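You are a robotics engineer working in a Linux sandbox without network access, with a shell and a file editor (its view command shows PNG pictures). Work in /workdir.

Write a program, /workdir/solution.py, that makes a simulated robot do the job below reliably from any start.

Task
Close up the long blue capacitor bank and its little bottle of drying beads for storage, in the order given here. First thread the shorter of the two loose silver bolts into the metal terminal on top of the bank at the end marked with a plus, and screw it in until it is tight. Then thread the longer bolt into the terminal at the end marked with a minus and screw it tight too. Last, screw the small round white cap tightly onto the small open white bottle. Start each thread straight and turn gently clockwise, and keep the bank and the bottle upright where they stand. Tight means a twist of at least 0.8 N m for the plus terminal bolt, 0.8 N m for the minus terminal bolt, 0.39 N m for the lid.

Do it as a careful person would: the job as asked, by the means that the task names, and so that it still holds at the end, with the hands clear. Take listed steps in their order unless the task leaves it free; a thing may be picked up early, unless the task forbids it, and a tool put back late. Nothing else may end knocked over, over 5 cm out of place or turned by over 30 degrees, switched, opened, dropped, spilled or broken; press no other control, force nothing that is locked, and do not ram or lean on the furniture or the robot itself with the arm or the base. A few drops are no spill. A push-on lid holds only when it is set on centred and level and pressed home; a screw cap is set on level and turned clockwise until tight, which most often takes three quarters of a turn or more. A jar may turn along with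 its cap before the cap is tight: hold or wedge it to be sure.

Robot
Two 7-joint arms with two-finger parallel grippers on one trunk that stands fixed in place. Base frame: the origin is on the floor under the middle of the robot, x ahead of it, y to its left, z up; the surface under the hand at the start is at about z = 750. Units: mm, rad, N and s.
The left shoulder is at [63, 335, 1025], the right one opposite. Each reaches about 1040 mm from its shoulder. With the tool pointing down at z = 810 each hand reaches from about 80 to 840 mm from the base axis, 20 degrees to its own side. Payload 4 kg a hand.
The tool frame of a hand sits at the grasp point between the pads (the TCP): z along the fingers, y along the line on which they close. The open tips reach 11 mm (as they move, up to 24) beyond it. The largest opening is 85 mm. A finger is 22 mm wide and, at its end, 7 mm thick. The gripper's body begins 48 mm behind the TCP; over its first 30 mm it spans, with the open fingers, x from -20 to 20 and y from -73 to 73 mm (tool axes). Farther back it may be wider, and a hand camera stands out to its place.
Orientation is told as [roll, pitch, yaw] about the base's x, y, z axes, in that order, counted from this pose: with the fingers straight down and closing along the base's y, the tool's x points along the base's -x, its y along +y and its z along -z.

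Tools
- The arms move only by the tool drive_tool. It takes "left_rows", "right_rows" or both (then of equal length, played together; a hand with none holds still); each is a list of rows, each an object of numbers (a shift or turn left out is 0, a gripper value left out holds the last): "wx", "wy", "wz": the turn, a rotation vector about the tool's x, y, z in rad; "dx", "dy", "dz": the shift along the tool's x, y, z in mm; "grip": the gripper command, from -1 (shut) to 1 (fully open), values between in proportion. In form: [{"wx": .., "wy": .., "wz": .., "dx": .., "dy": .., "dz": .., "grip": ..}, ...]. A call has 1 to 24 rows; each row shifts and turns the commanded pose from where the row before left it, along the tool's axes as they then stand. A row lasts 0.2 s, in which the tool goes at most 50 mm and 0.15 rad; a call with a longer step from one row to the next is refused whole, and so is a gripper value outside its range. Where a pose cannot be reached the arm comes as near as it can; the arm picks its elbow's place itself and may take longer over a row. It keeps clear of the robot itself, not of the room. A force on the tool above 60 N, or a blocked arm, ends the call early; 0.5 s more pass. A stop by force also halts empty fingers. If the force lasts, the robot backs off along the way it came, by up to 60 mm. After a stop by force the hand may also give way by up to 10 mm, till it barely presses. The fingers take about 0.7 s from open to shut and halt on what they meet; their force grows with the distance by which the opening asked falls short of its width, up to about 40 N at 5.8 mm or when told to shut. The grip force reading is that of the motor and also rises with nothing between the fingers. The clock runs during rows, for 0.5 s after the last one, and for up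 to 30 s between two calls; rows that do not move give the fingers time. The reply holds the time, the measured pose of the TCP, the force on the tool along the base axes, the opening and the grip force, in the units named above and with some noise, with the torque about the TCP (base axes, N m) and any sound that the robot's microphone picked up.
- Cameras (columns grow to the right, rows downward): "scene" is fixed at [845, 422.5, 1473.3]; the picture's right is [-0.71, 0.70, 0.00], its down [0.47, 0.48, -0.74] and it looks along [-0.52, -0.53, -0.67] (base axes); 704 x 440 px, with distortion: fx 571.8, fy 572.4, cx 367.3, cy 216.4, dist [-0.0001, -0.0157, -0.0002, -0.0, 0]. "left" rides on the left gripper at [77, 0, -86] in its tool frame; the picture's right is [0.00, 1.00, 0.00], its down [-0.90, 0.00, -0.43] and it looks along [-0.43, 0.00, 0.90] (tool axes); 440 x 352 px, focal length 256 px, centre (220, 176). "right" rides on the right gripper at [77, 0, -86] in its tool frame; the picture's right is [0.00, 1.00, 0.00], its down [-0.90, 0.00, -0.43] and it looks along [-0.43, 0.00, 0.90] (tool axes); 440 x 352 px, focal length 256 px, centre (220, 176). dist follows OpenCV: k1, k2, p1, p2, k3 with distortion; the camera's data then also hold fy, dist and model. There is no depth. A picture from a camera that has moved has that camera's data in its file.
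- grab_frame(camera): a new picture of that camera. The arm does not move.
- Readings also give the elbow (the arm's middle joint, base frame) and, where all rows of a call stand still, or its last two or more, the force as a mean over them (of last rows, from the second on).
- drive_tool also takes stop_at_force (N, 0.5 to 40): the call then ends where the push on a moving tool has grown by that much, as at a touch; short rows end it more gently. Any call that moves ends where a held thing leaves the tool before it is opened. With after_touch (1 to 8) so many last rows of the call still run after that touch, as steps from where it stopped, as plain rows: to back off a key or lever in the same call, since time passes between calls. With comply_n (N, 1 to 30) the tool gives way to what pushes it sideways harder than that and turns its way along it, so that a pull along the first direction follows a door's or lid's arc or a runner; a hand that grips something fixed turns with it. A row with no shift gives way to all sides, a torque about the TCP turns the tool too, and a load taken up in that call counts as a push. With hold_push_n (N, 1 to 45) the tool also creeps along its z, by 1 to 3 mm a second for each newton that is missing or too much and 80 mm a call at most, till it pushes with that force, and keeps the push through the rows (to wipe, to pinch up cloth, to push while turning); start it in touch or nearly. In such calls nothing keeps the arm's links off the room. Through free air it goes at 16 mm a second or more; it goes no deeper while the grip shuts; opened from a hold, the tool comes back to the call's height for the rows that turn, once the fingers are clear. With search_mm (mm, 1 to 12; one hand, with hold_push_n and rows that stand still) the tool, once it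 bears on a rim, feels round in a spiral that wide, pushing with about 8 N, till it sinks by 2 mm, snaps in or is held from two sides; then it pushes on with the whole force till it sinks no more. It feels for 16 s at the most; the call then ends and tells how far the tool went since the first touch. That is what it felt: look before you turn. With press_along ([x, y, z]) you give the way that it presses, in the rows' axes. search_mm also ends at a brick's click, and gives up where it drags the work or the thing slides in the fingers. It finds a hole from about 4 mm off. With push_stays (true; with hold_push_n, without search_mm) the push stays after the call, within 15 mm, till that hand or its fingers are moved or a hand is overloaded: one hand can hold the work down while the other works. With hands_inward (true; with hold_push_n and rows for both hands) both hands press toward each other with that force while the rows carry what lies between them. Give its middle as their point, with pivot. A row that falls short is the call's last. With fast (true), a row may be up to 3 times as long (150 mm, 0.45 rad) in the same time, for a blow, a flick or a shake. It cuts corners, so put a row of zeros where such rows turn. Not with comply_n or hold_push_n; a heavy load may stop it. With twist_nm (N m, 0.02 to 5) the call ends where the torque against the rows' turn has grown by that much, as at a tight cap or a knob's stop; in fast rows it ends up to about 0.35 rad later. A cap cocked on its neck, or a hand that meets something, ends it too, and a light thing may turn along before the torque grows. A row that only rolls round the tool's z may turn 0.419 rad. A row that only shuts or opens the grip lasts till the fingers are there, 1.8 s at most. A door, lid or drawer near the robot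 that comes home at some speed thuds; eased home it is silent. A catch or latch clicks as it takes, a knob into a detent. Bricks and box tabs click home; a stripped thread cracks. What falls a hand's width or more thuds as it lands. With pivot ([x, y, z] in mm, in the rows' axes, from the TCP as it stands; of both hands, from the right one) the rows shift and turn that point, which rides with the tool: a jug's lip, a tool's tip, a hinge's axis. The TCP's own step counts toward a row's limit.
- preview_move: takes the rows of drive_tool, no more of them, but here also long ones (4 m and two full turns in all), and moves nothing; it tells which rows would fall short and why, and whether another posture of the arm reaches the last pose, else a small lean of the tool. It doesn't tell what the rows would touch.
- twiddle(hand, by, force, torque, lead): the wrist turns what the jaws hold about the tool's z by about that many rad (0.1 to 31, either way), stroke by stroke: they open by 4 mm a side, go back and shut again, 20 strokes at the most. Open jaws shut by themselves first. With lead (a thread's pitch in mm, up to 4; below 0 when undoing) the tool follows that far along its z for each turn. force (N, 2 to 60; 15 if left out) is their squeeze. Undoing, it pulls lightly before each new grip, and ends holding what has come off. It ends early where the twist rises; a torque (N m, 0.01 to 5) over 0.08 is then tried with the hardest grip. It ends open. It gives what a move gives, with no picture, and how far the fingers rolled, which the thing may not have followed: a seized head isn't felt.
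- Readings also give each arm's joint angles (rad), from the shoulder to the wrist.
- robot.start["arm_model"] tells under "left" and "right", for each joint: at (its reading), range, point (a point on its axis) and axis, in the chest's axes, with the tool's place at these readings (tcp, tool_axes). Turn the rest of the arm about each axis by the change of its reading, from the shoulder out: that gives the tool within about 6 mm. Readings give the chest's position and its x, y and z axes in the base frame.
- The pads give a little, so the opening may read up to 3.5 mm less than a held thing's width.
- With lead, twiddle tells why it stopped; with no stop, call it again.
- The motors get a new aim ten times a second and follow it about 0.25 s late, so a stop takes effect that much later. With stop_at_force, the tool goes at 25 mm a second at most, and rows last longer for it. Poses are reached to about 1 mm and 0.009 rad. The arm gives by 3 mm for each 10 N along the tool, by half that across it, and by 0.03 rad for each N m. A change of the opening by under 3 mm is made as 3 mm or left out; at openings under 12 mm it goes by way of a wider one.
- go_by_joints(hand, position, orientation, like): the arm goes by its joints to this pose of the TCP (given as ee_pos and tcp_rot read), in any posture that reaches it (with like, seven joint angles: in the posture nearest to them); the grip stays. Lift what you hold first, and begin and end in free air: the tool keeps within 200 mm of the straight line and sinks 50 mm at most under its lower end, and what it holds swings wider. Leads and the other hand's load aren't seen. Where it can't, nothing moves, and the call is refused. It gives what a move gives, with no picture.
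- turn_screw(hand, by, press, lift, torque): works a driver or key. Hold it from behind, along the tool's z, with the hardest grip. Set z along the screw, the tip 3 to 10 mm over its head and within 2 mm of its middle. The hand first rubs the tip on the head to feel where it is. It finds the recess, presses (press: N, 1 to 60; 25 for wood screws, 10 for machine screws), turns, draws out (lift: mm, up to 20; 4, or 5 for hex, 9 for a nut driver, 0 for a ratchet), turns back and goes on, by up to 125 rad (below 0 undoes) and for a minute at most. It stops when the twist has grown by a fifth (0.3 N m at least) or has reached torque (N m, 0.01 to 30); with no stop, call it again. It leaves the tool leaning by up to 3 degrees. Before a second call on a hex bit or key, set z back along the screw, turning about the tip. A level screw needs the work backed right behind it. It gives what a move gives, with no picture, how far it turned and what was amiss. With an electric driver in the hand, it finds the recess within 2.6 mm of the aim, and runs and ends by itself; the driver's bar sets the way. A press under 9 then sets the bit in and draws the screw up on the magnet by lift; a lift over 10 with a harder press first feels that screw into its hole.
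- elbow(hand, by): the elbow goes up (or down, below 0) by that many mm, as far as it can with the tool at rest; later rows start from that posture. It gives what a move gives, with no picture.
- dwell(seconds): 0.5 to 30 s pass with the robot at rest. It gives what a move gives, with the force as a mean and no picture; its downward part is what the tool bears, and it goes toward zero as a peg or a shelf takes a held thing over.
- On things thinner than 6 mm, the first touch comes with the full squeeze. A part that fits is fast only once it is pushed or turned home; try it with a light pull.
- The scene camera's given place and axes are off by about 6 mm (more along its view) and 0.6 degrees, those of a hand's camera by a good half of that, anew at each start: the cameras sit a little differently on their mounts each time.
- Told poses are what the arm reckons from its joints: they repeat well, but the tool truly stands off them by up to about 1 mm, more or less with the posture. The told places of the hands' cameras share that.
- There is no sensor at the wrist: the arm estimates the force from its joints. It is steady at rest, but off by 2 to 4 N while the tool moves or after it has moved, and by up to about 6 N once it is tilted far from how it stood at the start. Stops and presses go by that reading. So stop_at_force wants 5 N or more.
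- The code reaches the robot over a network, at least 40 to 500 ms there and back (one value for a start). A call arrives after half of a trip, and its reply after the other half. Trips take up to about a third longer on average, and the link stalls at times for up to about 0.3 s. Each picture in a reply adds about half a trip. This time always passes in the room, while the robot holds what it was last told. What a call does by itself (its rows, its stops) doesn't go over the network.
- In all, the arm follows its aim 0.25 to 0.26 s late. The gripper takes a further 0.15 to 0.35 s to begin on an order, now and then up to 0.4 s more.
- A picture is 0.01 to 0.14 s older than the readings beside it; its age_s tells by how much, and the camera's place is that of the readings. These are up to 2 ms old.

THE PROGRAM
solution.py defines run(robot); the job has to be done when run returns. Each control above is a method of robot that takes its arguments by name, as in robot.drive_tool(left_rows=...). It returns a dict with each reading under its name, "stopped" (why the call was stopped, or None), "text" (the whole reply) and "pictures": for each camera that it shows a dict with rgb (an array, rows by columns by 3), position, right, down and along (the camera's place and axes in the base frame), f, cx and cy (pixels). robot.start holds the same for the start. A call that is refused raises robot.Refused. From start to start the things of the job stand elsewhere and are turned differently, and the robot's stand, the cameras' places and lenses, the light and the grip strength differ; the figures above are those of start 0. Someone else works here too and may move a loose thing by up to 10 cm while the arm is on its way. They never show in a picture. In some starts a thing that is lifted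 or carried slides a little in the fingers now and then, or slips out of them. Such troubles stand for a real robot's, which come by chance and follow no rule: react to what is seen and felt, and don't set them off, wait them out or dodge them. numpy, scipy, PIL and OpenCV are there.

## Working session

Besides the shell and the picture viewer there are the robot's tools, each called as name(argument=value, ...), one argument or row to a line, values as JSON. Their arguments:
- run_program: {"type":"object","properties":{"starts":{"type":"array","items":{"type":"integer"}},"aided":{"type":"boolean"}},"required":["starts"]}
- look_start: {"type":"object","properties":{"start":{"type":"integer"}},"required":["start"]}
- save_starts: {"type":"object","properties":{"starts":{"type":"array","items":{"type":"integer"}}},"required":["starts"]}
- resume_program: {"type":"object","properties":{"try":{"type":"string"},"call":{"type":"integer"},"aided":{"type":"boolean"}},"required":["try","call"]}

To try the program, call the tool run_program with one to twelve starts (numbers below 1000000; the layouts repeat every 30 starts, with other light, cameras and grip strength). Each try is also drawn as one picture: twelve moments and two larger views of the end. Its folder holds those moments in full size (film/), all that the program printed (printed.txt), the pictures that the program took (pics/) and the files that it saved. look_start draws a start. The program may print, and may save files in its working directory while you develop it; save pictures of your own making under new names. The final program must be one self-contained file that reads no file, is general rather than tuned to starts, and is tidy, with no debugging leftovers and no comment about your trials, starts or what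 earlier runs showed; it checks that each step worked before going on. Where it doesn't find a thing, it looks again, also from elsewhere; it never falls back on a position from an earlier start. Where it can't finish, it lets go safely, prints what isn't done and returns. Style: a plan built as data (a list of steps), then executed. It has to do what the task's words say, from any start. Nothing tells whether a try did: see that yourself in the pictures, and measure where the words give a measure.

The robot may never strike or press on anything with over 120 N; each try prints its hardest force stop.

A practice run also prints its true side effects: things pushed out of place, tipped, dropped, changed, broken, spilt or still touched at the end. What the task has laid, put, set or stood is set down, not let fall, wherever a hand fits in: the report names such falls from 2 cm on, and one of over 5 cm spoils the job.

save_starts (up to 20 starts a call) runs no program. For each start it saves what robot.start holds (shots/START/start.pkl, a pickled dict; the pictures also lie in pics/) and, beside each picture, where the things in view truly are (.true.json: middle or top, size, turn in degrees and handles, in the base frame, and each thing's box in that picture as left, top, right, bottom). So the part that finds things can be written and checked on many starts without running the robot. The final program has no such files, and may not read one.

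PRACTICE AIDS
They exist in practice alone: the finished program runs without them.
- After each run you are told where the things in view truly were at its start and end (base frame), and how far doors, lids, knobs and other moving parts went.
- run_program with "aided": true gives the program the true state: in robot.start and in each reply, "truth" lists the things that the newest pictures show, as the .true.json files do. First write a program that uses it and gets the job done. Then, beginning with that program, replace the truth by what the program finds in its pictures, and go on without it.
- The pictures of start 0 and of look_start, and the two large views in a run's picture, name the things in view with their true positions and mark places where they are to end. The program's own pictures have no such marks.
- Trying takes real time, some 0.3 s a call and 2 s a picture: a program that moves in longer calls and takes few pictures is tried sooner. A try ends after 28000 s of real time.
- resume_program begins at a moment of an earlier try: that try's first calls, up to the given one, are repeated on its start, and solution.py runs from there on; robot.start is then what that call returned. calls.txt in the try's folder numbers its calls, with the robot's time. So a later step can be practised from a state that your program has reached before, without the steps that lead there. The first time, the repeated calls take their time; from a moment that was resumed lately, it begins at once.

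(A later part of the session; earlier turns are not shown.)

View /tmp/m091.png

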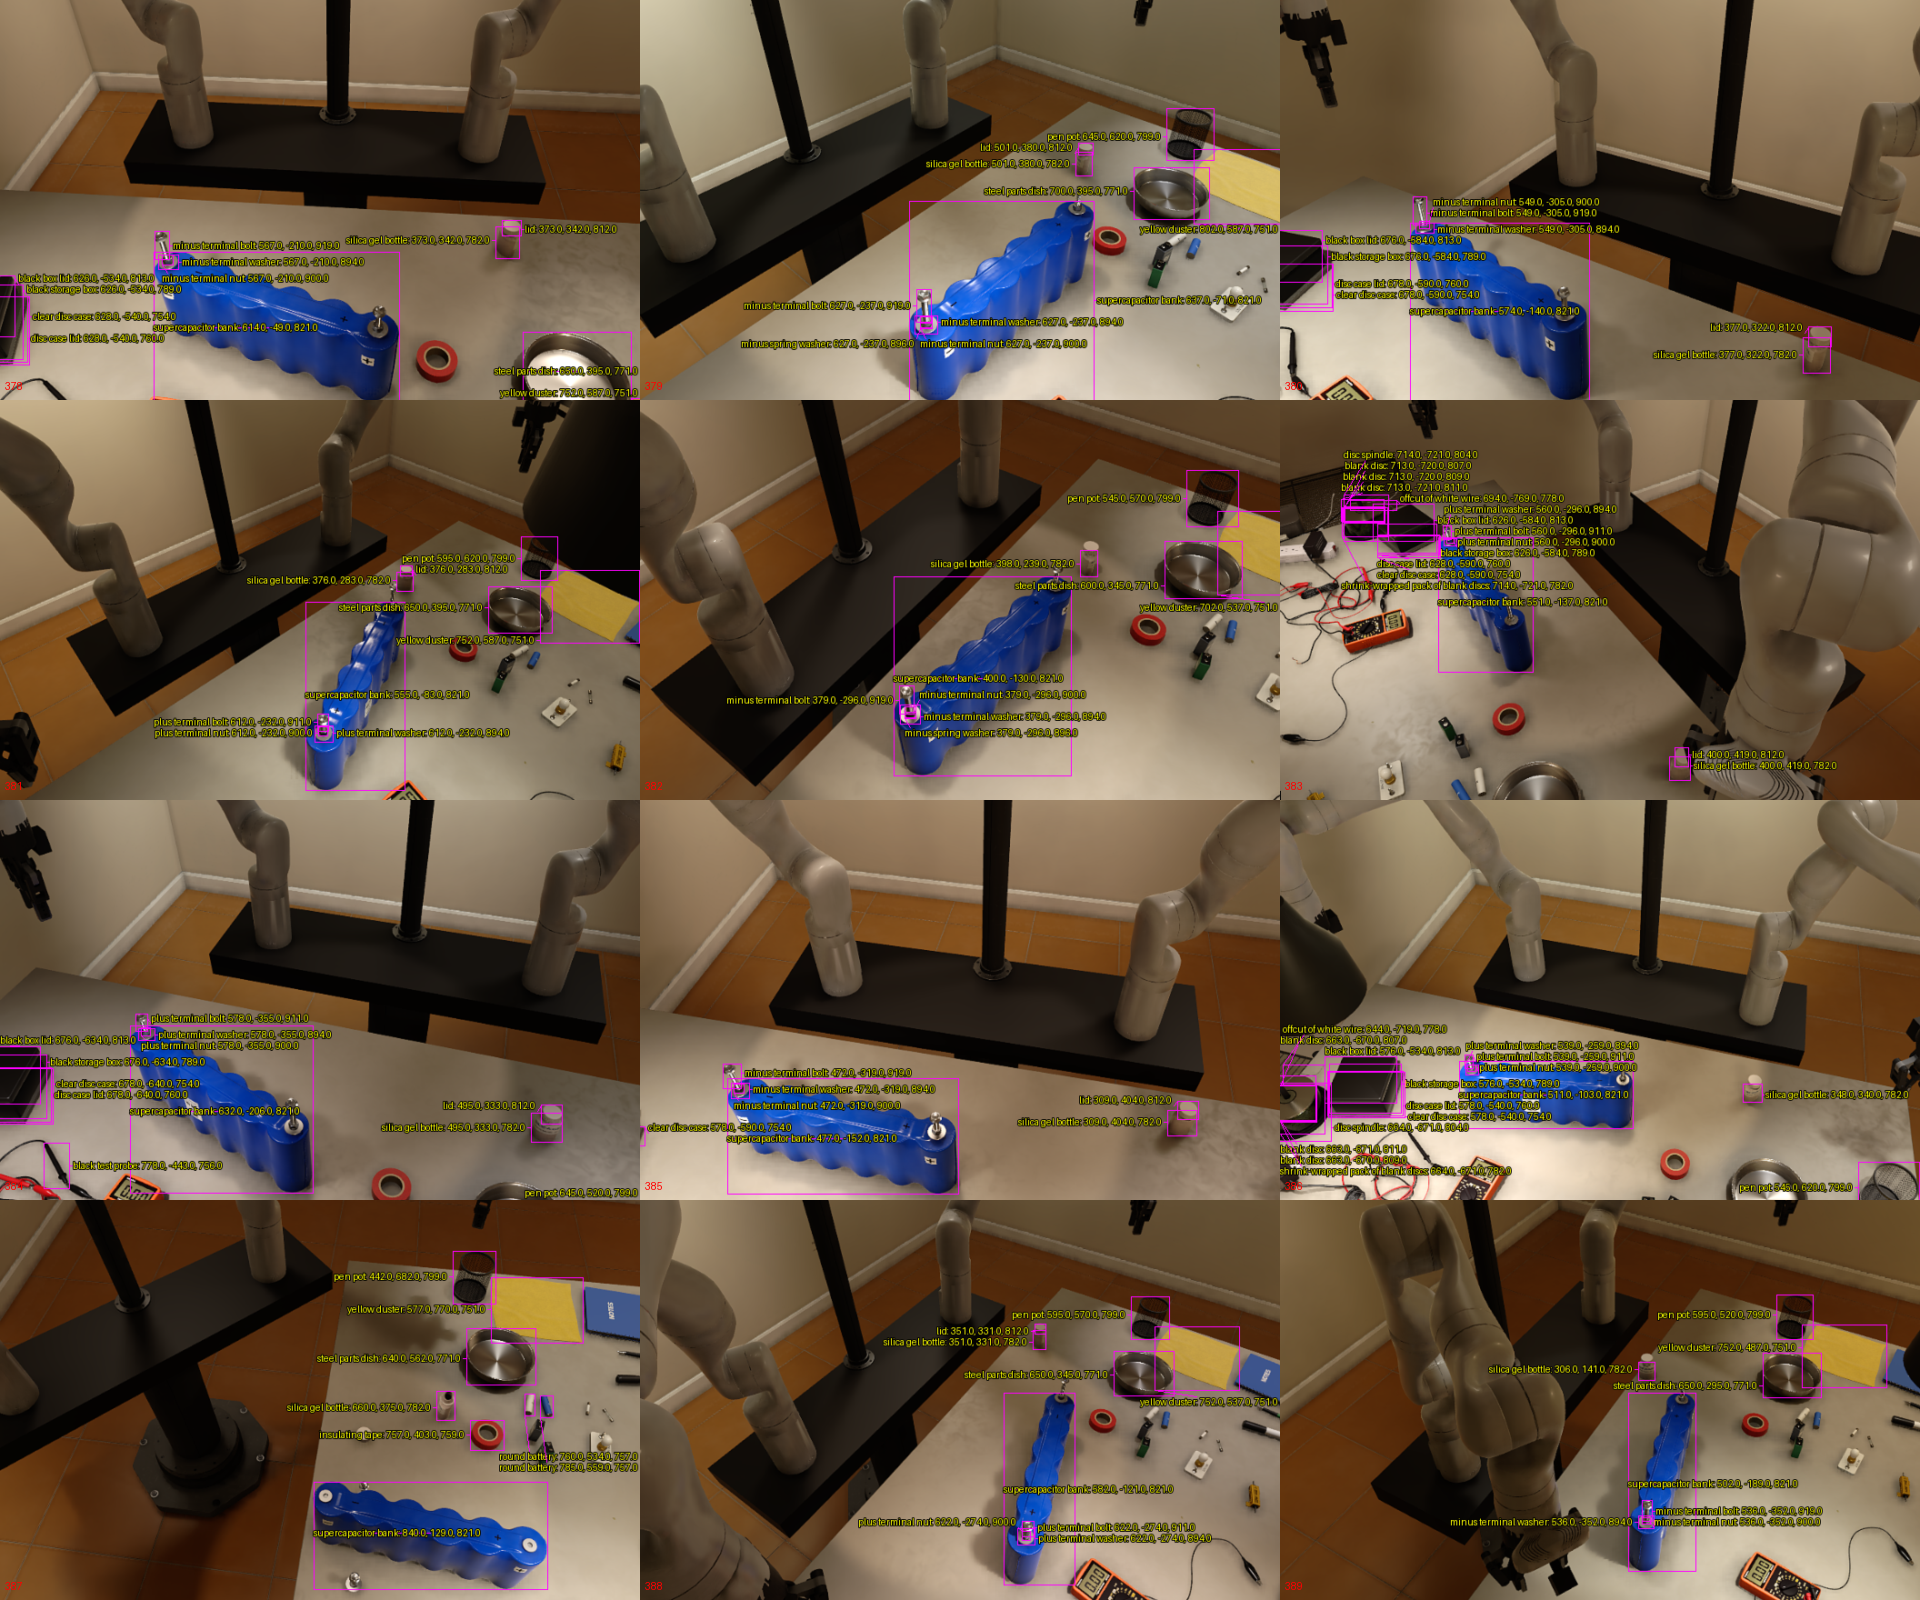

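```bash
cd /workdir/dev; wc -l p_*.py; cat p_job.py
```

```text
  266 p_arm.py
  188 p_find.py
   51 p_fit.py
   99 p_head.py
  566 p_job.py
  159 p_plan.py
  144 p_see.py
  234 p_table.py
 1707 total


def peak(twists):
    """The greatest mean of three readings in a row."""
    return np.convolve(twists, np.ones(3) / 3).max()


def ring(radius):
    return list(radius * heading(np.arange(6) * np.pi / 3))


def held_swing(arm, view, forward):
    """The turn by which the bolt in a hand has left the upright; forward is the camera's side of it."""
    span = BOLT_SPAN[arm.load.name]
    swing = bolt_swing(view, arm.position + arm.axes @ arm.load.centre + span * UP, span + 0.8, forward)  #D
    say("  swing", np.degrees(swing @ np.cross(forward, UP)), np.degrees(swing @ forward))  #D
    return bolt_swing(view, arm.position + arm.axes @ arm.load.centre + span * UP, span + 0.8, forward)


class Job(Table):
    """The work of the hands."""

    def __init__(self, robot):
        super().__init__(robot)
        self.stance, self.lean, self.to_turn = None, None, {}

    def carrier(self):
        return next(arm for arm in self.arms if arm.load)

    def reach(self, arm, name, *how):
        """The best way for an arm to reach down to a thing; a way that comes near the clutter counts for less."""
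        clear, close = (reach_down(arm, self.posts(without), self.places[name], *how) for without in ([name], [name, "clutter"]))
        return max(clear, close._replace(merit=0.1 * close.merit), key=by_score)

    def pick(self, name, locate, width, hanging, reach):
        """Take a thing from above; locate(view, guess, search) tells where it is, twice on the way down."""
        arm, axes, place = reach.arm, reach.axes, self.places[name]
        say("  pick", name, arm.name, reach.merit, "angle", np.degrees(bearing(axes[:, 0])), reach.depth)  #D
        self.park(self.other(arm))
        arm.grip(width + 17)
        self.travel(arm, place + reach.offset + (reach.depth + 47) * UP, axes, within=1.5)
        place = locate(arm.view(), place, 14)
        arm.move(place + reach.offset + (reach.depth + 15) * UP, axes, within=0.5)
        self.places[name] = place = locate(arm.view(), place, 4)
        arm.move(place + reach.offset, axes, step=5, within=0.5, stop_at_force=10)
        arm.take(name, width)
        st(arm, "  gripped")  #D
        arm.load = Load(name, width, hanging, (self.places.pop(name), axes), (place - arm.position) @ arm.axes, np.eye(3))
        arm.rise(LIFT)
        arm.check_load()

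    def hover(self, arm):
        """Hold a load a little above the place where it is to be set down."""
        place, axes = arm.load.origin
        axes = axes @ arm.load.righting
        position = place + 22 * UP - axes @ arm.load.centre
        if apart(arm.position, position) < 30:
            arm.move(position, axes)
        else:
            self.travel(arm, position, axes)

    def put_back(self, arm):
        with contextlib.suppress(Setback):
            self.hover(arm)
        for _ in range(8):
            if arm.feel_down(36):
                return

    def flange_grip(self, bolt, slant):
        """Where a lying bolt's washer is in the axes of a hand that takes it at a slant, and the dip that brings it upright."""
        dip = slant + np.arcsin(self.lying[bolt][2])
        return [4, 0, FINGERTIP - 7 * (1 - np.sin(slant)) / np.cos(slant)] - BOLT_SPAN[bolt] * UP @ pointing(0.0, dip), dip

    def open_spots(self, start, posts, distances):
        """The three roomiest spots of bare table that lie at these distances from start, with a free way to them."""
        def room(goal):
            path = np.pad(np.linspace(start, goal, 10)[3:], [(0, 0), (0, 1)])[:, None]
            gaps = clearance(path, posts, table=False).clip(max=130)
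            return (gaps.min() > WASHER_RADIUS) * (gaps[-1] + gaps.mean()) * self.first_bare[table_cells(goal, 60)].mean() ** 2

        goals = np.vstack([start + distance * heading(np.arange(16) * np.pi / 8) for distance in distances])
        rated = [(room(goal), goal) for goal in goals if self.first_bare[table_cells(goal, 50)].mean() > 0.8]
        return distinct(filter(by_score, rated), 70)[:3]

    def lifting_moves(self, bolt, arm, posts):
        """Ways to take a lying bolt by its flange and tip it upright, or to lay it so that this can be done next."""
        def tippings(start, goal, lies, slant):
            held, dip = self.flange_grip(bolt, slant)
            angles = lies, lies + np.resize(np.linspace(-1.5, 1.5, 7), len(lies))
            return carries(arm, posts, held, (start, at_height(goal, TABLE + WASHER_UP)), angles, (QUARTER + slant, dip))

        def layings(goal, liking, lift):
            handy = tippings(goal, goal, np.repeat(np.arange(24) * np.pi / 12, 14), 0.62)
            for side in (1, -1) if handy else ():
                merits, lies = np.repeat([(move.merit, bearing(move.path[0][1][:, 0])) for move in handy], 4, 0).T
                first, held = np.full(len(lies), bearing(side * axis)), self.flange_grip(bolt, 0.0)[0] * [side, 1, 1]
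                yield from carries(arm, posts, held, (washer, goal), (first, first + wrap(lies - bearing(axis))),
                                   (QUARTER, QUARTER), liking * merits, lift=lift)

        axis = self.lying[bolt]
        washer = at_height(self.places[bolt] - (BOLT_LENGTH[bolt] / 2 - WASHER_UP) * axis, TABLE + WASHER_RADIUS)
        for spot in [washer, *self.open_spots(washer, posts, (60, 120, 200))]:
            for slant in (0.62, 0.42):
                yield from tippings(washer, spot, np.full(70, bearing(axis)), slant)
            yield from layings(spot, 0.2, LIFT)
        for spot in self.open_spots(at_height(self.homes[bolt], washer[2]), posts, (0, 150, 300)):
            yield from layings(spot, 0.06, OVER_BANK)

    def sliding_moves(self, bolt, arm, posts):
        """Ways to slide a bolt into the open, with the hand leaning off the bank's wall; one on its head is toppled too."""
        middle, away = at_height(self.places[bolt], TABLE + 10), off_line(self.places[bolt], self.places["plus"], self.places["minus"])
        spots = self.open_spots(middle, posts, (80, 160))[:2] + self.open_spots(middle, posts, (70,))
        for (rank, spot), (asides, liking), dip in itertools.product(enumerate(spots), SLIDES, (0.75, 1.0, 1.25)):
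            angles, dips = bearing(-away) + np.outer(asides, np.ones(24)), (dip, dip - 0.35 * self.on_head(bolt))
            yield from carries(arm, posts, [-3, 0, FINGERTIP - 3], (middle, spot), angles, dips, liking * 0.4 ** rank, 80.0, 2.0)

    def on_head(self, bolt):
        return self.lying[bolt][2] < -0.5

    def best_move(self, bolt):
        """The first way of handling a fallen bolt that has room, and its move; coming near the clutter is the last resort."""
        kinds = [(self.carry_over, self.lifting_moves)] * (not self.on_head(bolt)) + [(self.draw_out, self.sliding_moves)]
        for without, (perform, moves) in itertools.product([[bolt], [bolt, "clutter"]], kinds):
            found = [move for arm in self.arms for move in moves(bolt, arm, self.posts(without) + TRUNK)]
            say("  ", moves.__name__, without, [(round(float(m.merit), 2), m.arm.name, m.upright, m.start.round().tolist(), m.goal.round().tolist()) for m in sorted(found, key=by_score)[-1:]])  #D
            if found:
                return perform, max(found, key=by_score)
        raise Setback(f"there is no room to take the fallen {bolt}")

    def stand_bolt(self, bolt):
        """Stand a fallen bolt on its foot again."""
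        for _ in range(6):
            if bolt not in self.lying:
                return
            perform, move = self.best_move(bolt)
            self.come_down(move)
            del self.places[bolt]
            perform(bolt, move)
            for pose in move.way_out:
                move.arm.move(*pose)
            move.arm.swing_upright(*move.arm.berth)
            if not self.bolt_at(bolt, at_height(move.goal, TABLE), move.upright):
                raise Setback(f"the {bolt} did not stay as it was set down")
        raise Setback(f"the {bolt} cannot be stood up")

    def come_down(self, move):
        arm, (entry, above, near, there) = move.arm, move.way_in
        self.park(self.other(arm))
        self.park(arm)
        arm.grip(move.opening)
        if not arm.swing_to(*entry, move.joints):
            raise OutOfReach(f"the {arm.name} arm cannot take the planned posture")
        arm.move(*above)
        arm.move(*near, within=0.7, stop_at_force=15)
        arm.move(*there, step=5, within=0.5, stop_at_force=10)

    def draw_out(self, bolt, move):
        """Pinch a bolt however it comes to hand, and slide it over the table."""
        if move.arm.grip(0) < 3:
            raise Setback(f"the {move.arm.name} hand missed the {bolt}")
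        st(move.arm, "  pinched")  #D
        move.arm.glide(move.path)
        move.arm.grip(move.opening)

    def carry_over(self, bolt, move):
        """Take a lying bolt, turn it just above the table, and set it down."""
        arm, width = move.arm, 2 * FLANGE_RADIUS
        arm.take(bolt, width)
        st(arm, "  gripped")  #D
        arm.load = Load(bolt, width, 60.0, (move.goal, move.path[-1][1]), (move.start - arm.position) @ arm.axes, np.eye(3))
        arm.glide(move.path)
        st(arm, "  carried")  #D
        for _ in range(3 * move.upright):
            self.hover(arm)
            arm.check_load()
            if not arm.load.allow_for(held_swing(arm, arm.view(), -heading(arm.angle)), arm.axes):
                break
        tr(self, arm.name, "terminal bolt")  #D
        self.put_back(arm)
        st(arm, "  set down")  #D
        arm.let_go()

    def bolt_leans(self, bolt, terminal):
        found = [way for way in leans(self.arms, self.places[terminal] + (BOLT_LENGTH[bolt] + 12) * UP) if way[0] > 0]
        if not found:
            raise Hopeless(f"the {terminal} terminal is out of reach")
        return found

    def pick_bolt(self, bolt, terminal):
        """Take a bolt by the flange under its head, well down the pads, leaning where reach or room call for it."""
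        if bolt in self.mounted:
            return
        length = BOLT_LENGTH[bolt]
        flange = length - FLANGE_DOWN
        ways = [(merit * liking * reach.merit, reach, lean) for merit, arm, lean in self.bolt_leans(bolt, terminal)
                for depth, liking in GRIP_DEPTHS for reach in [self.reach(arm, bolt, flange - WASHER_UP, depth, lean.dip, 34)]]
        merit, reach, self.lean = max(ways, key=by_score)
        if not merit:
            raise Setback(f"there is no room to take the {bolt}")
        views = self.look_closely(self.places[bolt] - WASHER_UP * UP, SLANT, reach.arm)

        def locate(view, guess, search):
            _, foot, _ = bolt_match(views, guess - WASHER_UP * UP, length, search=search)
            score, seen, _ = bolt_match([view], foot, length, search=search)
            say("  locate", foot, score, seen - foot, [(c - foot)[:2].round(1).tolist() + [round(float(q), 2)] for v in views + [view] for c, q in [fit_outline(v, foot + WASHER_UP * UP, 4, WASHER_RADIUS)]])  #D
            washer, quality = fit_outline(view, foot + WASHER_UP * UP, search, WASHER_RADIUS)
            if not (score > 0.12 and apart(seen, foot) < 4 or quality > 0.55 and apart(washer, foot) < 2):
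                raise Setback(f"the {bolt} is not where it was")
            return foot + WASHER_UP * UP

        self.pick(bolt, locate, 2 * FLANGE_RADIUS, flange, reach)

    def bolt_stroke(self, arm, hole):
        """First bearing, tool axes and length of a stroke that turns the held bolt, upright, on its hole."""
        ways = []
        for stroke in (self.lean.stroke, QUARTER):
            for aside in np.arange(-3, 4) * 0.55:
                angles = arm.facing(hole) + aside + stroke * np.linspace(0.5, -0.5, 5)
                axes = pointing(angles, self.lean.dip) @ arm.load.righting
                ease = arm.ease(hole + (arm.hanging + 12) * UP - FINGERTIP * axes[..., 2], axes).min()
                ways.append((ease * stroke * (1 - 0.3 * abs(aside)) * (abs(aside) + stroke / 2 < 2.7), angles[0], axes[0], stroke))
        return max(ways, key=by_score)[1:]

    def start_bolt(self, bolt, terminal):
        """Stand the bolt on its hole, make sure by touch and sight that it is straight, and turn it until it catches."""
        if bolt in self.mounted:
            return
        arm, hole = self.carrier(), self.places[terminal]
        load = arm.load
        for attempt, offset in enumerate([0 * UP] * 6 + ring(2.2)):
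            angle, axes, stroke = self.bolt_stroke(arm, hole)
            self.travel(arm, hole + (arm.hanging + 12) * UP - 35 * heading(angle) - FINGERTIP * axes[:, 2], axes, within=1.5)
            view = arm.view()
            self.places[terminal] = hole = sight(view, "terminal", hole, 14, TERMINAL_RADIUS)
            tr(self, arm.name, terminal + " terminal bolt")  #D
            if attempt and load.allow_for(held_swing(arm, view, heading(angle)), axes):
                continue
            arm.move(hole + offset + (WASHER_UP + 15) * UP - axes @ load.centre, axes, within=0.7, stop_at_force=10)
            touched = arm.feel_down(29, force=7)
            slid = (arm.position + axes @ load.centre - hole)[2] - WASHER_UP
            st(arm, f"  touch slid {slid:.1f}")  #D
            load.centre = load.centre - touched * slid * UP @ axes
            tr(self, arm.name, terminal + " terminal bolt")  #D
            if touched and np.linalg.norm(held_swing(arm, arm.view(), heading(angle))) < 0.1:
                turned = arm.turn_about(hole + offset, stroke, hold_push_n=6, press_along=(-UP @ arm.axes).tolist())
                if self.thread_holds(arm):
                    arm.let_go()
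                    self.mounted[bolt], self.to_turn[bolt] = terminal, 2 * np.pi * THREAD_TURNS - turned
                    return
            arm.rise(4)
        raise Setback("the thread did not catch")

    def thread_holds(self, arm):
        """Pull lightly on the held bolt: it has caught if it resists rather than rises."""
        height = arm.position[2]
        st(arm, "  turned")  #D
        arm.drive([row(UP @ arm.axes)] * 9 + [{}])
        st(arm, "  pulled")  #D
        arm.check_load()
        if arm.position[2] - height + 0.25 * arm.read("contact_force")[2] > 2.5:
            return False
        arm.drive([row(-5 * UP @ arm.axes), {}])
        return True

    def run_down(self, bolt, terminal):
        """Turn a started bolt by its flange, stroke by stroke, for the length of its thread."""
        _, arm, lean = max(self.bolt_leans(bolt, terminal), key=by_score)
        hole = self.places[terminal]
        axes = pointing(arm.facing(hole) + lean.stroke / 2, lean.dip)
        position = hole + (BOLT_LENGTH[bolt] - THREAD_DEPTH - FLANGE_DOWN) * UP + (7 - FINGERTIP) * axes[:, 2]
        say("  lean", arm.name, np.degrees(lean.dip))  #D
        self.park(self.other(arm))
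        arm.grip(31)
< truncated lines 283-304 >
...        self.park(stance.turner)
                self.park(holder)
                holder.grip(hold.opening)
                say("  stance", stance.merit, holder.name, np.degrees(stance.angle), np.degrees(np.array(stance.turning[:3])), stance.joints, stance.gateway)  #D
                if holder.swing_to(*side_pose(point, stance.angle, hold, BACK_OFF, SWING_HEIGHT - hold.low), stance.joints):
                    self.stance = stance, point
                    holder.move(*side_pose(point, stance.angle, hold, BACK_OFF, 70))
                    holder.move(*side_pose(point, stance.angle, hold, BACK_OFF, 12), stop_at_force=15)
                    return stance
                found = [other for other in found if abs(other.joints - stance.joints).max() > 0.3]
        raise Setback("the arms find no way to work there together")

    def bring_turner(self, opening):
        """Bring the upper hand in past the holding one, to above the work; gives its axes."""
        stance, point = self.stance
        above, axes = tips_at(at_height(point, stance.hold.passing - FINGERTIP), stance.angle + stance.turning.first, stance.turning.dip)
        stance.turner.grip(opening)
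        stance.turner.move(stance.gateway, axes)
        stance.turner.move(above, axes)
        return axes

    def leave_stance(self):
        (stance, point), self.stance = self.stance, None
        holder, turner = stance.holder, stance.turner
        for arm in (turner, holder):
            arm.let_go()
        with contextlib.suppress(Setback):
            if apart(turner.position, point) < 100:
                turner.move(at_height(turner.position, stance.hold.passing))
                turner.move(stance.gateway)
            self.park(turner)
        holder.grip(stance.hold.opening)
        holder.move(side_pose(point, holder.angle, stance.hold, BACK_OFF, 12)[0])
        holder.move(at_height(holder.position, SWING_HEIGHT))
        holder.swing_upright(*holder.berth)

    def turn_stepwise(self, centres, gauge, steps, enough=np.inf):
        """Turn hands clockwise about their centres in small steps; gives what gauge reads after each."""
        twists = []
        while len(twists) < steps and peak(twists + [0]) < enough:
            if self.link.drive({arm: arm.rows_about(centre, 0.04, step=0.021) + [{}] * 3 for arm, centre in centres.items()}):
                raise Setback("a hand was stopped while it tightened")
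            twists.append(gauge())
        say("   twists", np.array(twists), "peak", peak(twists), [float(arm.read("grasp_force")) for arm in self.arms], yaws(self, self.stance[0].turner))  #D
        return twists

    def tighten_bolt(self, bolt, terminal):
        """One hand's grip is too weak for the twist, so both take the washer, from the side and from above, and turn it."""
        washer = at_height(self.places[terminal], SEAT_Z)
        stance = self.take_stance(at_height(washer, BANK_TOP + 1), [bolt], WASHER_WAYS)
        holder, turner, hold = stance.holder, stance.turner, stance.hold
        holder.move(*side_pose(washer, stance.angle, hold, 30, 12), within=1.0)
        centre = sight(holder.view(), "washer", washer, 5, WASHER_RADIUS)
        holder.move(*side_pose(centre, stance.angle, hold, 0, 5), step=12, within=0.6, stop_at_force=10)
        holder.touch_down(20)
        holder.rise(1)
        st(holder, "  side touch")  #D
        axes = self.bring_turner(hold.opening)
        turner.move(at_height(washer, BANK_TOP + 40) - FINGERTIP * axes[:, 2], axes, within=1.0, stop_at_force=10)
        turner.move(at_height(washer, BANK_TOP + 10) - FINGERTIP * axes[:, 2], axes, within=0.5, stop_at_force=10)
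        turner.touch_down(24)
        turner.rise(1.6)
        st(turner, "  top touch")  #D
        twist = self.twist_washer({holder: centre, turner: washer}, hold)
        self.leave_stance()
        if not twist:
            self.to_turn[bolt] = 2 * np.pi
            raise Setback(f"the {bolt} still turns freely")
        if twist < BOLT_TWIST:
            print(f"The {bolt} is as tight as both hands can turn it, but they felt only {twist:.2f} N m.")

    def twist_washer(self, centres, hold):
        """Turn with both hands, pass by pass, until the twist is ample or grows no more; gives the twist, zero if not seated."""
        angles, steps, peaks, idle = {arm: arm.angle for arm in centres}, int(hold.swing / 0.04), [], 0.0

        def sweep(enough=np.inf):
            twists = self.turn_stepwise(centres, lambda: sum(arm.twist(centre) for arm, centre in centres.items()) - idle, steps, enough)
            self.link.drive({arm: [grip_row(hold.opening), {}, {}] for arm in centres})
            self.link.drive({arm: arm.rows_about(centre, wrap(arm.angle - angles[arm])) + [{}] for arm, centre in centres.items()})
            return twists

        idle, ample = np.mean(sweep()), 1.7 * BOLT_TWIST
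        for _ in range(12):
            for arm in centres:
                arm.take("washer", 2 * WASHER_RADIUS)
            peaks.append(peak(sweep(ample)))
            firm = sum(twist > 0.55 for twist in peaks)
            if max(peaks) >= ample or firm >= (3 if max(peaks) > 1.4 * BOLT_TWIST else 7):
                return max(peaks)
            if len(peaks) == 5 and not firm:
                break
        return 0.0

    def pick_cap(self):
        """Note how the bottle stands, and take the cap with the arm that reaches both best."""
        if "cap" in self.mounted:
            return
        if not self.bottle_at(self.places["bottle"]):
            raise Setback("the bottle is not where it was")
        ways = [(reach.merit * self.over_bottle(arm).merit, reach) for arm in self.arms
                for reach in [self.reach(arm, "cap", 0, CAP_HEIGHT - 2, QUARTER, 48)]]
        merit, reach = max(ways, key=by_score)
        if not merit:
            raise Setback("neither arm reaches both the cap and the bottle")
        self.pick("cap", lambda view, *near: sight(view, "cap", *near, CAP_RADIUS), 2 * CAP_RADIUS, CAP_HEIGHT, reach)

    def over_bottle(self, arm):
        return self.reach(arm, "bottle", CAPPED_Z - MOUTH_Z, CAP_HEIGHT - 2, QUARTER, 45)

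    def set_cap(self):
        """Set the cap level on the neck; the height at which it touches tells whether it sits over the rim or on it."""
        if "cap" in self.mounted:
            return
        arm, mouth = self.carrier(), self.places["bottle"]
        axes = self.over_bottle(arm).axes
        self.travel(arm, mouth + (CAP_HEIGHT + 62) * UP - axes @ arm.load.centre, axes, within=1.5)
        view = arm.view()
        self.places["bottle"] = mouth = sight(view, "bottle", mouth, 10, *MOUTH_AXES)
        hand, held = arm.position, arm.axes @ arm.load.centre
        cap = sight(view, "cap", hand + held, 10, CAP_RADIUS) - hand
        if apart(cap, held) > 1.2:
            arm.move(mouth + 6 * axes[:, 1] + (CAP_HEIGHT + 12) * UP - held, axes, within=1.0, stop_at_force=15)
            arm.touch_down(24)
            held[2] = MOUTH_Z + CAP_HEIGHT - arm.position[2]
            st(arm, f"  rim: cap slid {(arm.axes @ arm.load.centre - held)[2]:.1f}")  #D
            arm.rise(3)
            cap = sight(view, "cap", hand + held, 10, CAP_RADIUS) - hand
        else:
            arm.move(mouth + (CAP_HEIGHT + 12) * UP - cap, axes, within=1.0, stop_at_force=15)
        for offset in [0 * UP, *ring(1.0), *ring(2.0), *ring(3.2)]:
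            arm.move(mouth + offset + (CAP_HEIGHT + 3) * UP - cap, axes, step=5, within=0.5)
            arm.touch_down(22)
            st(arm, f"  cap top {arm.position[2] + cap[2]:.1f} off {(arm.position + cap - mouth)[:2].round(1)}")  #D
            if arm.position[2] + cap[2] < CAPPED_Z + 2.8:
                arm.let_go()
                self.mounted["cap"] = "bottle"
                arm.rise(25)
                tr(self, arm.name, "lid", "bottle")  #D
                return
            arm.rise(3)
        raise Setback("the cap does not go over the neck")

    def bottle_askew(self, angle):
        """How far the bottle's long axis is turned from a holding hand's bearing."""
        return wrap(2 * (self.bottle_lie - angle)) / 2

    def hold_bottle(self):
        """Hold the bottle from the side, best so that its oval body wedges against the cap's turn, and come down round the cap."""
        def liking(angle):
            return 0.2 + 0.8 * ramp(abs(self.bottle_askew(angle - 0.44)), 1.05, 0.7)

        cap = at_height(self.places["bottle"], CAPPED_Z)
        stance = self.take_stance(at_height(cap, MOUTH_Z - 5), ["bottle", "cap"], [(BOTTLE_HOLD, CAP_TURNINGS)], liking)
        holder, turner, hold = stance.holder, stance.turner, stance.hold
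        holder.move(*side_pose(cap, stance.angle, hold, 45, 12), within=1.0, stop_at_force=15)
        sight(holder.view(), "cap", cap, 8, CAP_RADIUS)
        holder.move(*side_pose(cap, stance.angle, hold), step=12, within=0.6, stop_at_force=10)
        holder.take("bottle", sum(BOTTLE_AXES), 10)
        st(holder, f"  side grip, askew {np.degrees(self.bottle_askew(stance.angle)):.0f}")  #D
        axes = self.bring_turner(46)
        turner.move(cap + (FINGERTIP + 30) * UP, axes, within=1.0)
        cap = sight(turner.view(), "cap", cap, 14, CAP_RADIUS)
        self.places["bottle"] = at_height(cap, MOUTH_Z)
        tr(self, turner.name, "lid", "bottle")  #D
        turner.move(cap + (FINGERTIP - CAP_HEIGHT + 2.5) * UP, axes, step=10, within=0.5, stop_at_force=10)

    def screw_cap(self):
        """Turn the cap in strokes until it resists, then in small steps until it is tight."""
        stance, mouth = self.stance[0], self.places["bottle"]
        holder, turner, axes, idle = stance.holder, stance.turner, stance.turner.axes, 0.0

        def gauge():
            return (2 * turner.twist(mouth) - holder.twist(mouth)) / 3 - idle

        def regrip():
            turner.grip(44)
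            turner.move(at_height(mouth, turner.position[2]), axes, within=0.7)
            turner.take("cap", 2 * CAP_RADIUS)

        idle = np.mean(self.turn_stepwise({turner: mouth}, gauge, 6))
        for _ in range(round(6 * np.pi / stance.turning.stroke)):
            regrip()
            stopped = turner.drive(turner.rows_about(mouth, stance.turning.stroke, step=0.1) + [{}], hold_push_n=6, twist_nm=0.3)
            st(turner, f"  cap tw {gauge():.2f} {holder.opening} {yaws(self, turner)[3:]}")  #D
            if stopped or gauge() > 0.3:
                regrip()
                if peak(self.turn_stepwise({turner: mouth}, gauge, 14, 1.45 * CAP_TWIST)) > 1.15 * CAP_TWIST:
                    break
        else:
            raise Setback("the cap does not get tight")
        self.square_bottle()
        self.leave_stance()

    def square_bottle(self):
        """Turn the bottle back by its cap if it went round in the holding hand, whose opening tells by how much."""
        stance, (long, short) = self.stance[0], BOTTLE_AXES
        before = self.bottle_askew(stance.angle)
        askew = np.arcsin(np.sqrt(ramp(((stance.holder.opening + 0.7) / 2) ** 2, short ** 2, long ** 2)))
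        turned = (np.copysign(askew * (askew > 0.25), before) - before + 2.4) % np.pi - 2.4
        stance.holder.grip(stance.hold.opening)
        if abs(turned) > 0.25:
            stance.turner.drive(stance.turner.rows_about(self.places["bottle"], turned, step=0.05) + [{}])
        say("  bottle turned", np.degrees(turned), yaws(self, stance.turner)[3:])  #D

    def back_off(self):
        """After a setback: put back what is carried, let go, and bring both hands clear."""
        for arm in self.arms:
            if arm.still_holds():
                with contextlib.suppress(Setback):
                    self.put_back(arm)
            if arm.load:
                self.lost[arm.load.name] = arm.position
            arm.let_go()
        if self.stance:
            with contextlib.suppress(Setback):
                self.leave_stance()
        for arm in sorted(self.arms, key=lambda arm: arm.position[2], reverse=True):
            with contextlib.suppress(Setback):
                self.park(arm)


Step = collections.namedtuple("Step", "stage words action things", defaults=[()])

PLAN = [
    Step("search", "look over the table", Job.survey),
    Step("search", "find the cap", Job.find_cap),
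    Step("left camera", "calibrate the left camera", Job.calibrate, ("left",)),
    Step("right camera", "calibrate the right camera", Job.calibrate, ("right",)),
    Step("search", "find the bank", Job.find_bank),
    Step("signs", "read the signs on the bank", Job.read_signs),
    Step("search", "find the bottle", Job.find_bottle),
    Step("search", "find the long bolt", Job.find_bolt, ("long bolt",)),
    Step("search", "find the short bolt", Job.find_bolt, ("short bolt",)),
    Step("search", "note what else is on the table", Job.find_clutter),
    Step("search", "stand the short bolt up if it lies", Job.stand_bolt, ("short bolt",)),
    Step("search", "stand the long bolt up if it lies", Job.stand_bolt, ("long bolt",)),
    Step("plus", "pick up the short bolt", Job.pick_bolt, ("short bolt", "plus")),
    Step("plus", "thread the short bolt into the plus terminal", Job.start_bolt, ("short bolt", "plus")),
    Step("plus", "screw the short bolt in", Job.run_down, ("short bolt", "plus")),
    Step("plus", "tighten the short bolt", Job.tighten_bolt, ("short bolt", "plus")),
    Step("minus", "pick up the long bolt", Job.pick_bolt, ("long bolt", "minus")),
    Step("minus", "thread the long bolt into the minus terminal", Job.start_bolt, ("long bolt", "minus")),
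    Step("minus", "screw the long bolt in", Job.run_down, ("long bolt", "minus")),
    Step("minus", "tighten the long bolt", Job.tighten_bolt, ("long bolt", "minus")),
    Step("cap", "pick up the cap", Job.pick_cap),
    Step("cap", "set the cap on the bottle", Job.set_cap),
    Step("cap", "take hold of the bottle", Job.hold_bottle),
    Step("cap", "screw the cap tight", Job.screw_cap),
]


def run(robot):
    """Work through the plan; a setback calls for a new search and for the steps of its own stage again."""
    job, done, setbacks = Job(robot), set(), collections.Counter()
    hook(job, robot)  #D
    while len(done) < len(PLAN):
        step = next(step for step in PLAN if step not in done)
        say("STEP", job.link.readings["t"], step.words)  #D
        try:
            step.action(job, *step.things)
            done.add(step)
        except Setback as trouble:
            print(f"Could not {step.words}: {trouble}.")
            say("SETBACK", trouble)  #D
            job.back_off()
            setbacks[step] += 1
            if setbacks[step] == TRIES or isinstance(trouble, Hopeless):
                left = [other.words for other in PLAN[PLAN.index(step):] if other not in done]
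                print(f"Not done: {'; '.join(left)}.")
                return
            done -= {other for other in PLAN if other.stage in ("search", step.stage)}
    print("Both bolts and the cap are screwed on.")
```

```bash
cd /workdir/dev; cat p_head.py p_plan.py
```

```text
"""Screw two bolts into a capacitor bank and a cap onto a bottle. Units: mm, rad, N, N m."""
import collections
import contextlib
import dataclasses
import functools
import itertools
import operator

import cv2
import numpy as np
from scipy.optimize import least_squares
from scipy.spatial.transform import Rotation

TABLE, NEAR_EDGE = 750.0, 130.0
MAP_MIDDLE, MAP_SPAN = np.array([560.0, 0.0, TABLE]), np.arange(-304, 305) * 2.5
BANK_TOP, BANK_RADIUS, SIGN_INWARD = TABLE + 140.0, 31.0, 49.0
TERMINAL_Z, TERMINAL_RADIUS, TERMINAL_SPAN = TABLE + 143.0, 11.0, 326.0
BOLT_LENGTH = {"short bolt": 52.0, "long bolt": 68.0}
WASHER_UP, WASHER_PLAY, WASHER_RADIUS, FLANGE_DOWN, FLANGE_RADIUS = 9.3, 3.7, 14.0, 7.0, 8.6
BOLT_SPAN = {name: length - FLANGE_DOWN - WASHER_UP for name, length in BOLT_LENGTH.items()}
PITCH, THREAD_DEPTH, THREAD_TURNS = 1.25, 8.0, 6.1
SEAT_Z = TERMINAL_Z + WASHER_UP - THREAD_DEPTH
CAP_HEIGHT, CAP_RADIUS = 12.0, 15.3
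MOUTH_Z, MOUTH_AXES, BOTTLE_AXES = TABLE + 64.0, (10.5, 7.0), (20.5, 14.0)
NECK_AXES, CAPPED_Z = (12.0, 8.7), MOUTH_Z + 6.5

WIDEST, FINGERTIP, PAD_HALF_WIDTH, WRIST_BACK, CAMERA = 85.0, 23.5, 11.0, 310.0, np.array([77.0, 0.0, -86.0])
STRETCH, FARTHEST_LOOK, SLANT, STEEP = (258.0, 728.0), 640.0, 0.65, 0.2
BACK_OFF, LIFT, OVER_BANK, SWING_HEIGHT = 70.0, 25.0, 205.0, TABLE + 310.0
BOLT_TWIST, CAP_TWIST, TRIES = 0.8, 0.39, 7
OUTLOOKS = ([(490, 420, 0), (330, 280, -90), (440, 230, 0), (600, 170, 0), (400, -20, -90)],
            [(490, -330, 0), (330, -280, 90), (440, -200, 0), (600, -130, 0), (400, -60, 90)])
TRUNK = [(np.array([x, y]), np.array([back, y]), 50.0, top)
         for x, back, y, top in [(20, -400, 0, 2000), (60, 60, 330, 1025), (60, 60, -330, 1025)]]
UP = np.array([0.0, 0.0, 1.0])
QUARTER = np.pi / 2
by_score = operator.itemgetter(0)


class Setback(Exception):
    """A step did not work out; it may be tried again."""


class OutOfReach(Setback):
    """An arm fell short of a pose."""


class Hopeless(Setback):
    """A step cannot be done from where the robot stands."""


def turn(vector):
    return Rotation.from_rotvec(vector).as_matrix()


def turn_of(matrix):
    return Rotation.from_matrix(matrix).as_rotvec()


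def heading(angle):
    angle = np.asarray(angle, float)
    return np.stack([np.cos(angle), np.sin(angle), 0 * angle], -1)


def bearing(vector):
    return np.arctan2(vector[..., 1], vector[..., 0])


def at_height(point, z):
    return np.array([point[0], point[1], z], float)


def apart(a, b):
    return np.hypot(a[0] - b[0], a[1] - b[1])


def wrap(angle):
    return (angle + np.pi) % (2 * np.pi) - np.pi


def ramp(value, zero, one):
    return np.clip((value - zero) / (one - zero), 0, 1)


def unit(vector):
    return vector / np.linalg.norm(vector)


def rigid(matrix):
    u, _, vt = np.linalg.svd(np.array(matrix, float))
    return u @ vt


def pointing(angle, dip=QUARTER):
    """Tool axes that point along a bearing, dip below level, with the camera above or ahead."""
    x = np.sin(dip) * heading(angle) + np.cos(dip) * UP
    z = np.cos(dip) * heading(angle) - np.sin(dip) * UP
    return np.stack([x, np.cross(z, x), z], -1)


@dataclasses.dataclass
class Load:
    """A thing in the fingers: its centre is told in the tool's axes, and righting turns these so that it hangs upright."""

    name: str
    width: float
    hanging: float
    origin: tuple
    centre: np.ndarray
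    righting: np.ndarray

    def allow_for(self, swing, axes):
        """Note a held bolt's swing about its flange, seen with the tool at axes; tells whether it was enough to matter."""
        if np.linalg.norm(swing) < 0.05:
            return False
        self.centre = self.centre + BOLT_SPAN[self.name] * (UP - turn(swing) @ UP) @ axes
        self.righting = self.righting @ turn(-swing @ axes)
        return True


Reach = collections.namedtuple("Reach", "merit arm offset axes depth")
Move = collections.namedtuple("Move", "merit arm start goal upright opening joints way_in path way_out")
Lean = collections.namedtuple("Lean", "dip stroke favour")
Hold = collections.namedtuple("Hold", "dip past low swing opening passing")
Turning = collections.namedtuple("Turning", "first stroke dip favour")
Stance = collections.namedtuple("Stance", "merit holder turner hold angle joints turning gateway")

HAND_COLUMN = np.array([(0, 0, 0, 40), (0, 0, 100, 105), (0, 0, 200, 70), (0, 0, WRIST_BACK, 60)])
LEANS = [Lean(QUARTER, np.pi, 1.0)] + [Lean(QUARTER - lean, 2 * np.pi / 3, 0.9 - 0.5 * lean) for lean in (0.15, 0.3, 0.45, 0.6)]
GRIP_DEPTHS = [(24.0, 1.0), (16.0, 0.5), (8.0, 0.2)]
SLIDES = [((0.0, -0.6), 1.0), ((0.0, 0.6), 1.0), ((0.0, 0.0), 0.8), ((-0.6, -0.6), 0.7), ((0.6, 0.6), 0.7)]
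WASHER_HOLDS = [(Hold(dip=np.radians(10), past=6.0, low=BANK_TOP + 1, swing=swing, opening=40.0, passing=TABLE + 200), liking)
                for swing, liking in [(0.46, 1.0), (0.37, 0.2), (0.25, 0.04)]]
BOTTLE_HOLD = Hold(dip=np.radians(10), past=10.0, low=TABLE + 27, swing=0.0, opening=51.0, passing=TABLE + 230)
WASHER_WAYS = [(hold, [Turning(first, hold.swing, dip, favour * liking) for first in (QUARTER, -QUARTER)
                       for dip, favour in [(QUARTER, 1.0), (QUARTER - 0.1, 0.5)]]) for hold, liking in WASHER_HOLDS]
CAP_TURNINGS = [Turning(first, stroke, QUARTER, favour * (1 - 0.1 * abs(first - stroke / 2)))
                for stroke, favour in [(QUARTER, 1.0), (QUARTER / 2, 0.6)]
                for first in np.linspace(stroke - 2.2, 2.2, 9)]


def side_pose(point, angle, hold, back=0.0, lift=0.0):
    """Pose of a nearly level hand whose lowest pad corner lies a little past the axis at point."""
    axes = pointing(angle, hold.dip)
    corner = at_height(point, hold.low + lift) + (hold.past - back) * heading(angle)
    return corner - axes @ [-PAD_HALF_WIDTH, 0, FINGERTIP], axes


def tips_at(point, angle, dip=QUARTER):
    """Pose of a hand from above whose shut fingertips are at point."""
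    axes = pointing(angle, dip)
    return point - FINGERTIP * axes[..., 2], axes


def gap_between(balls, others):
    offsets = balls[..., :, None, :3] - others[..., None, :, :3]
    return (np.linalg.norm(offsets, axis=-1) - balls[..., :, None, 3] - others[..., None, :, 3]).min((-1, -2))


def reach_down(arm, posts, place, rise, depth, dip, opening):
    """The roomiest way to bring the pads, to a depth, round a point that is rise above place, with place in sight."""
    aside = np.radians(np.arange(-150, 151, 10))
    axes = pointing(arm.facing(place) + aside, dip)
    offsets = rise * UP + (depth - FINGERTIP) * axes[..., 2]
    room = clearance(hand_balls(place + offsets, axes, opening), posts, table=False)
    sight_line = place + np.linspace(0, 1, 9)[:, None] * (offsets + axes @ CAMERA + (depth + 15) * UP)[:, None]
    in_sight = clearance(np.pad(sight_line, [(0, 0), (0, 0), (0, 1)]), posts, table=False)
    merits = ramp(room, 0, 15) * ramp(in_sight, 4, 14) * (1 - 0.05 * abs(aside)) * (1 + 0.1 * ramp(room, 15, 40))
    merits *= arm.ease(place + offsets, axes) * arm.ease(at_height(place, TABLE + 230), axes)
    best = merits.argmax()
    return Reach(merits[best], arm, offsets[best], axes[best], depth)


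def leans(arms, point):
    """Merit, arm and lean of each way to turn something from above with the fingertips at point."""
    return [(lean.favour * arm.ease(*tips_at(point, arm.facing(point) + np.array([0, lean.stroke / 2]), lean.dip)).min(), arm, lean)
            for arm in arms for lean in LEANS]


def gateway(turner, point, angle, height, obstacles):
    """Merit and place of the better spot beside the holding hand by which the upper one comes and goes."""
    found = []
    for side in (QUARTER, -QUARTER):
        place = at_height(point + 130 * heading(angle + side), height)
        path = np.pad(np.linspace(turner.berth[0], place, 12), [(0, 0), (0, 1)])
        gap = gap_between(np.vstack(path[:, None] + HAND_COLUMN), obstacles)
        found.append((ramp(gap, 0, 30) * turner.ease(place, pointing(0.0)) * (1 - apart(place, turner.berth[0]) / 1e4), place))
    return max(found, key=by_score)


def postures(arm, posts, poses, opening, resting=0):
    """Merit of each series of poses from a posture of its own; then that posture, and balls for the arm and the hand."""
    scatter = np.random.default_rng(0).uniform(-1, 1, (len(poses[0][0]), 7)) * [0.6, 0.3, 1.2, 0.2, 2.5, 1.5, 2.5]
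    joints, reached = arm.follow(poses, scatter)
    links = np.stack([arm.link_balls(posture) for posture in joints], 1)
    hands = np.stack([hand_balls(*pose, opening) for pose in poses], 1)
    merits = np.clip([reached, clearance(hands[..., resting:, :], posts, table=False).min(1) / 8,
                      clearance(links, posts).min(1) / 50, arm.slack(joints) / 0.4,
                      ramp(arm.frames(joints[2])[2][:, 3, 2], TABLE + 150, TABLE + 450)], 0, 1).prod(0)
    return merits, joints[0], links, hands


def descent(arm, position, axes):
    """The poses by which a hand comes down to a pose from free air; the first is drawn in where the arm would overstretch."""
    entry, above = (position + (height - position[0, 2]) * UP for height in (SWING_HEIGHT, TABLE + OVER_BANK))
    wrist = entry - WRIST_BACK * axes[..., 2] - arm.shoulder
    entry -= 1.2 * (np.linalg.norm(wrist, axis=-1, keepdims=True) + 20 - STRETCH[1]).clip(0) * heading(bearing(wrist))
    return [(place, axes) for place in (entry, above, position - 40 * axes[..., 2], position)]


def carries(arm, posts, held, points, angles, dips, liking=1.0, opening=35.0, lift=LIFT):
    """Ways to bring held, told in the tool's axes, from a first point, bearing and dip to the last, raised by lift."""
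    axes = np.array([pointing(angle, dip) for angle, dip in zip(np.linspace(*angles, 25), np.linspace(*dips, 25))])
    positions = np.linspace(*points, 25)[:, None] - axes @ held
    path = list(zip(positions + lift * UP, axes))
    way_in, way_out = descent(arm, positions[0], axes[0]), descent(arm, positions[-1], axes[-1])[::-1]
    merits, joints, _, _ = postures(arm, posts, way_in + path[4:-1:4] + way_out, opening)
    merits = merits * (merits > 0.03) * liking / (1 + apart(*points) / 300)
    return [Move(merits[i], arm, *points, dips[0] > QUARTER, opening, joints[i],
                 *([(place[i], tool[i]) for place, tool in way] for way in (way_in, path, way_out[1:]))) for i in np.flatnonzero(merits)]


def side_holds(holder, posts, point, hold):
    """Merit, bearing and first posture of each way to hold from the side, with balls for its arm and hand."""
    angles = np.repeat(np.arange(60) * np.pi / 30, 12)
    poses = [side_pose(point, angles, hold, BACK_OFF, SWING_HEIGHT - hold.low), side_pose(point, angles, hold, BACK_OFF),
             side_pose(point, angles, hold), side_pose(point, angles - hold.swing, hold)]
    merits, joints, links, hands = postures(holder, posts, poses, hold.opening, resting=4 if hold.low > BANK_TOP else 0)
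    best = (np.argsort(-merits.reshape(60, -1), 1)[:, :3] + 12 * np.arange(60)[:, None]).ravel()
    return [(merits[i], angles[i], joints[i], links[i, 2:], hands[i, 2]) for i in best if merits[i] > 0.01]


def top_holds(turner, posts, point, dip):
    """Merit of reaching point from above at each of 60 bearings, with balls for the arm and the hand."""
    bearings = np.arange(60) * np.pi / 30
    pose = tips_at(np.tile(point, (60, 1)), bearings, dip)
    (joints,), reached = turner.follow([pose], np.zeros((60, 7)))
    hands, links = hand_balls(*pose, 40.0), turner.link_balls(joints)
    room = clearance(hands[:, 4 if point[2] > BANK_TOP else 0:], posts, table=False)
    reached = reached * turner.ease(at_height(point, max(point[2], TABLE + 160)), pose[1])
    return reached * ramp(abs(wrap(bearings - turner.facing(point))), 3.0, 2.0) * ramp(room, 0, 8), links, hands


def stances(arms, posts, point, hold, turnings, liking=np.ones_like):
    """Ways for one hand to hold from the side while the other turns from above at point, best first."""
    found = []
    for holder, turner in (arms, arms[::-1]):
        above = {dip: top_holds(turner, posts, point, dip) for dip in {turning.dip for turning in turnings}}
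        for merit, angle, joints, links, hand in side_holds(holder, posts, point, hold):
            passage, spot = gateway(turner, point, angle, hold.passing, np.vstack([*links, hand, [*(point + 45 * UP), 20]]))
            for turning in turnings:
                ease, upper_links, upper_hand = above[turning.dip]
                swept = np.rint((angle + turning.first - np.linspace(0, turning.stroke, 9)) * 30 / np.pi).astype(int) % 60
                upper = np.r_[upper_links[swept[4]], upper_hand[swept[4]]]
                between = min(gap_between(links, upper).min(), gap_between(hand, upper_links[swept[4]]))
                total = merit * passage * turning.favour * ease[swept].min() * ramp(between, 0, 70) * liking(angle)
                found.append(Stance(total, holder, turner, hold, angle, joints, turning, spot))
    return sorted((stance for stance in found if stance.merit > 0.002), key=lambda stance: -stance.merit)
```

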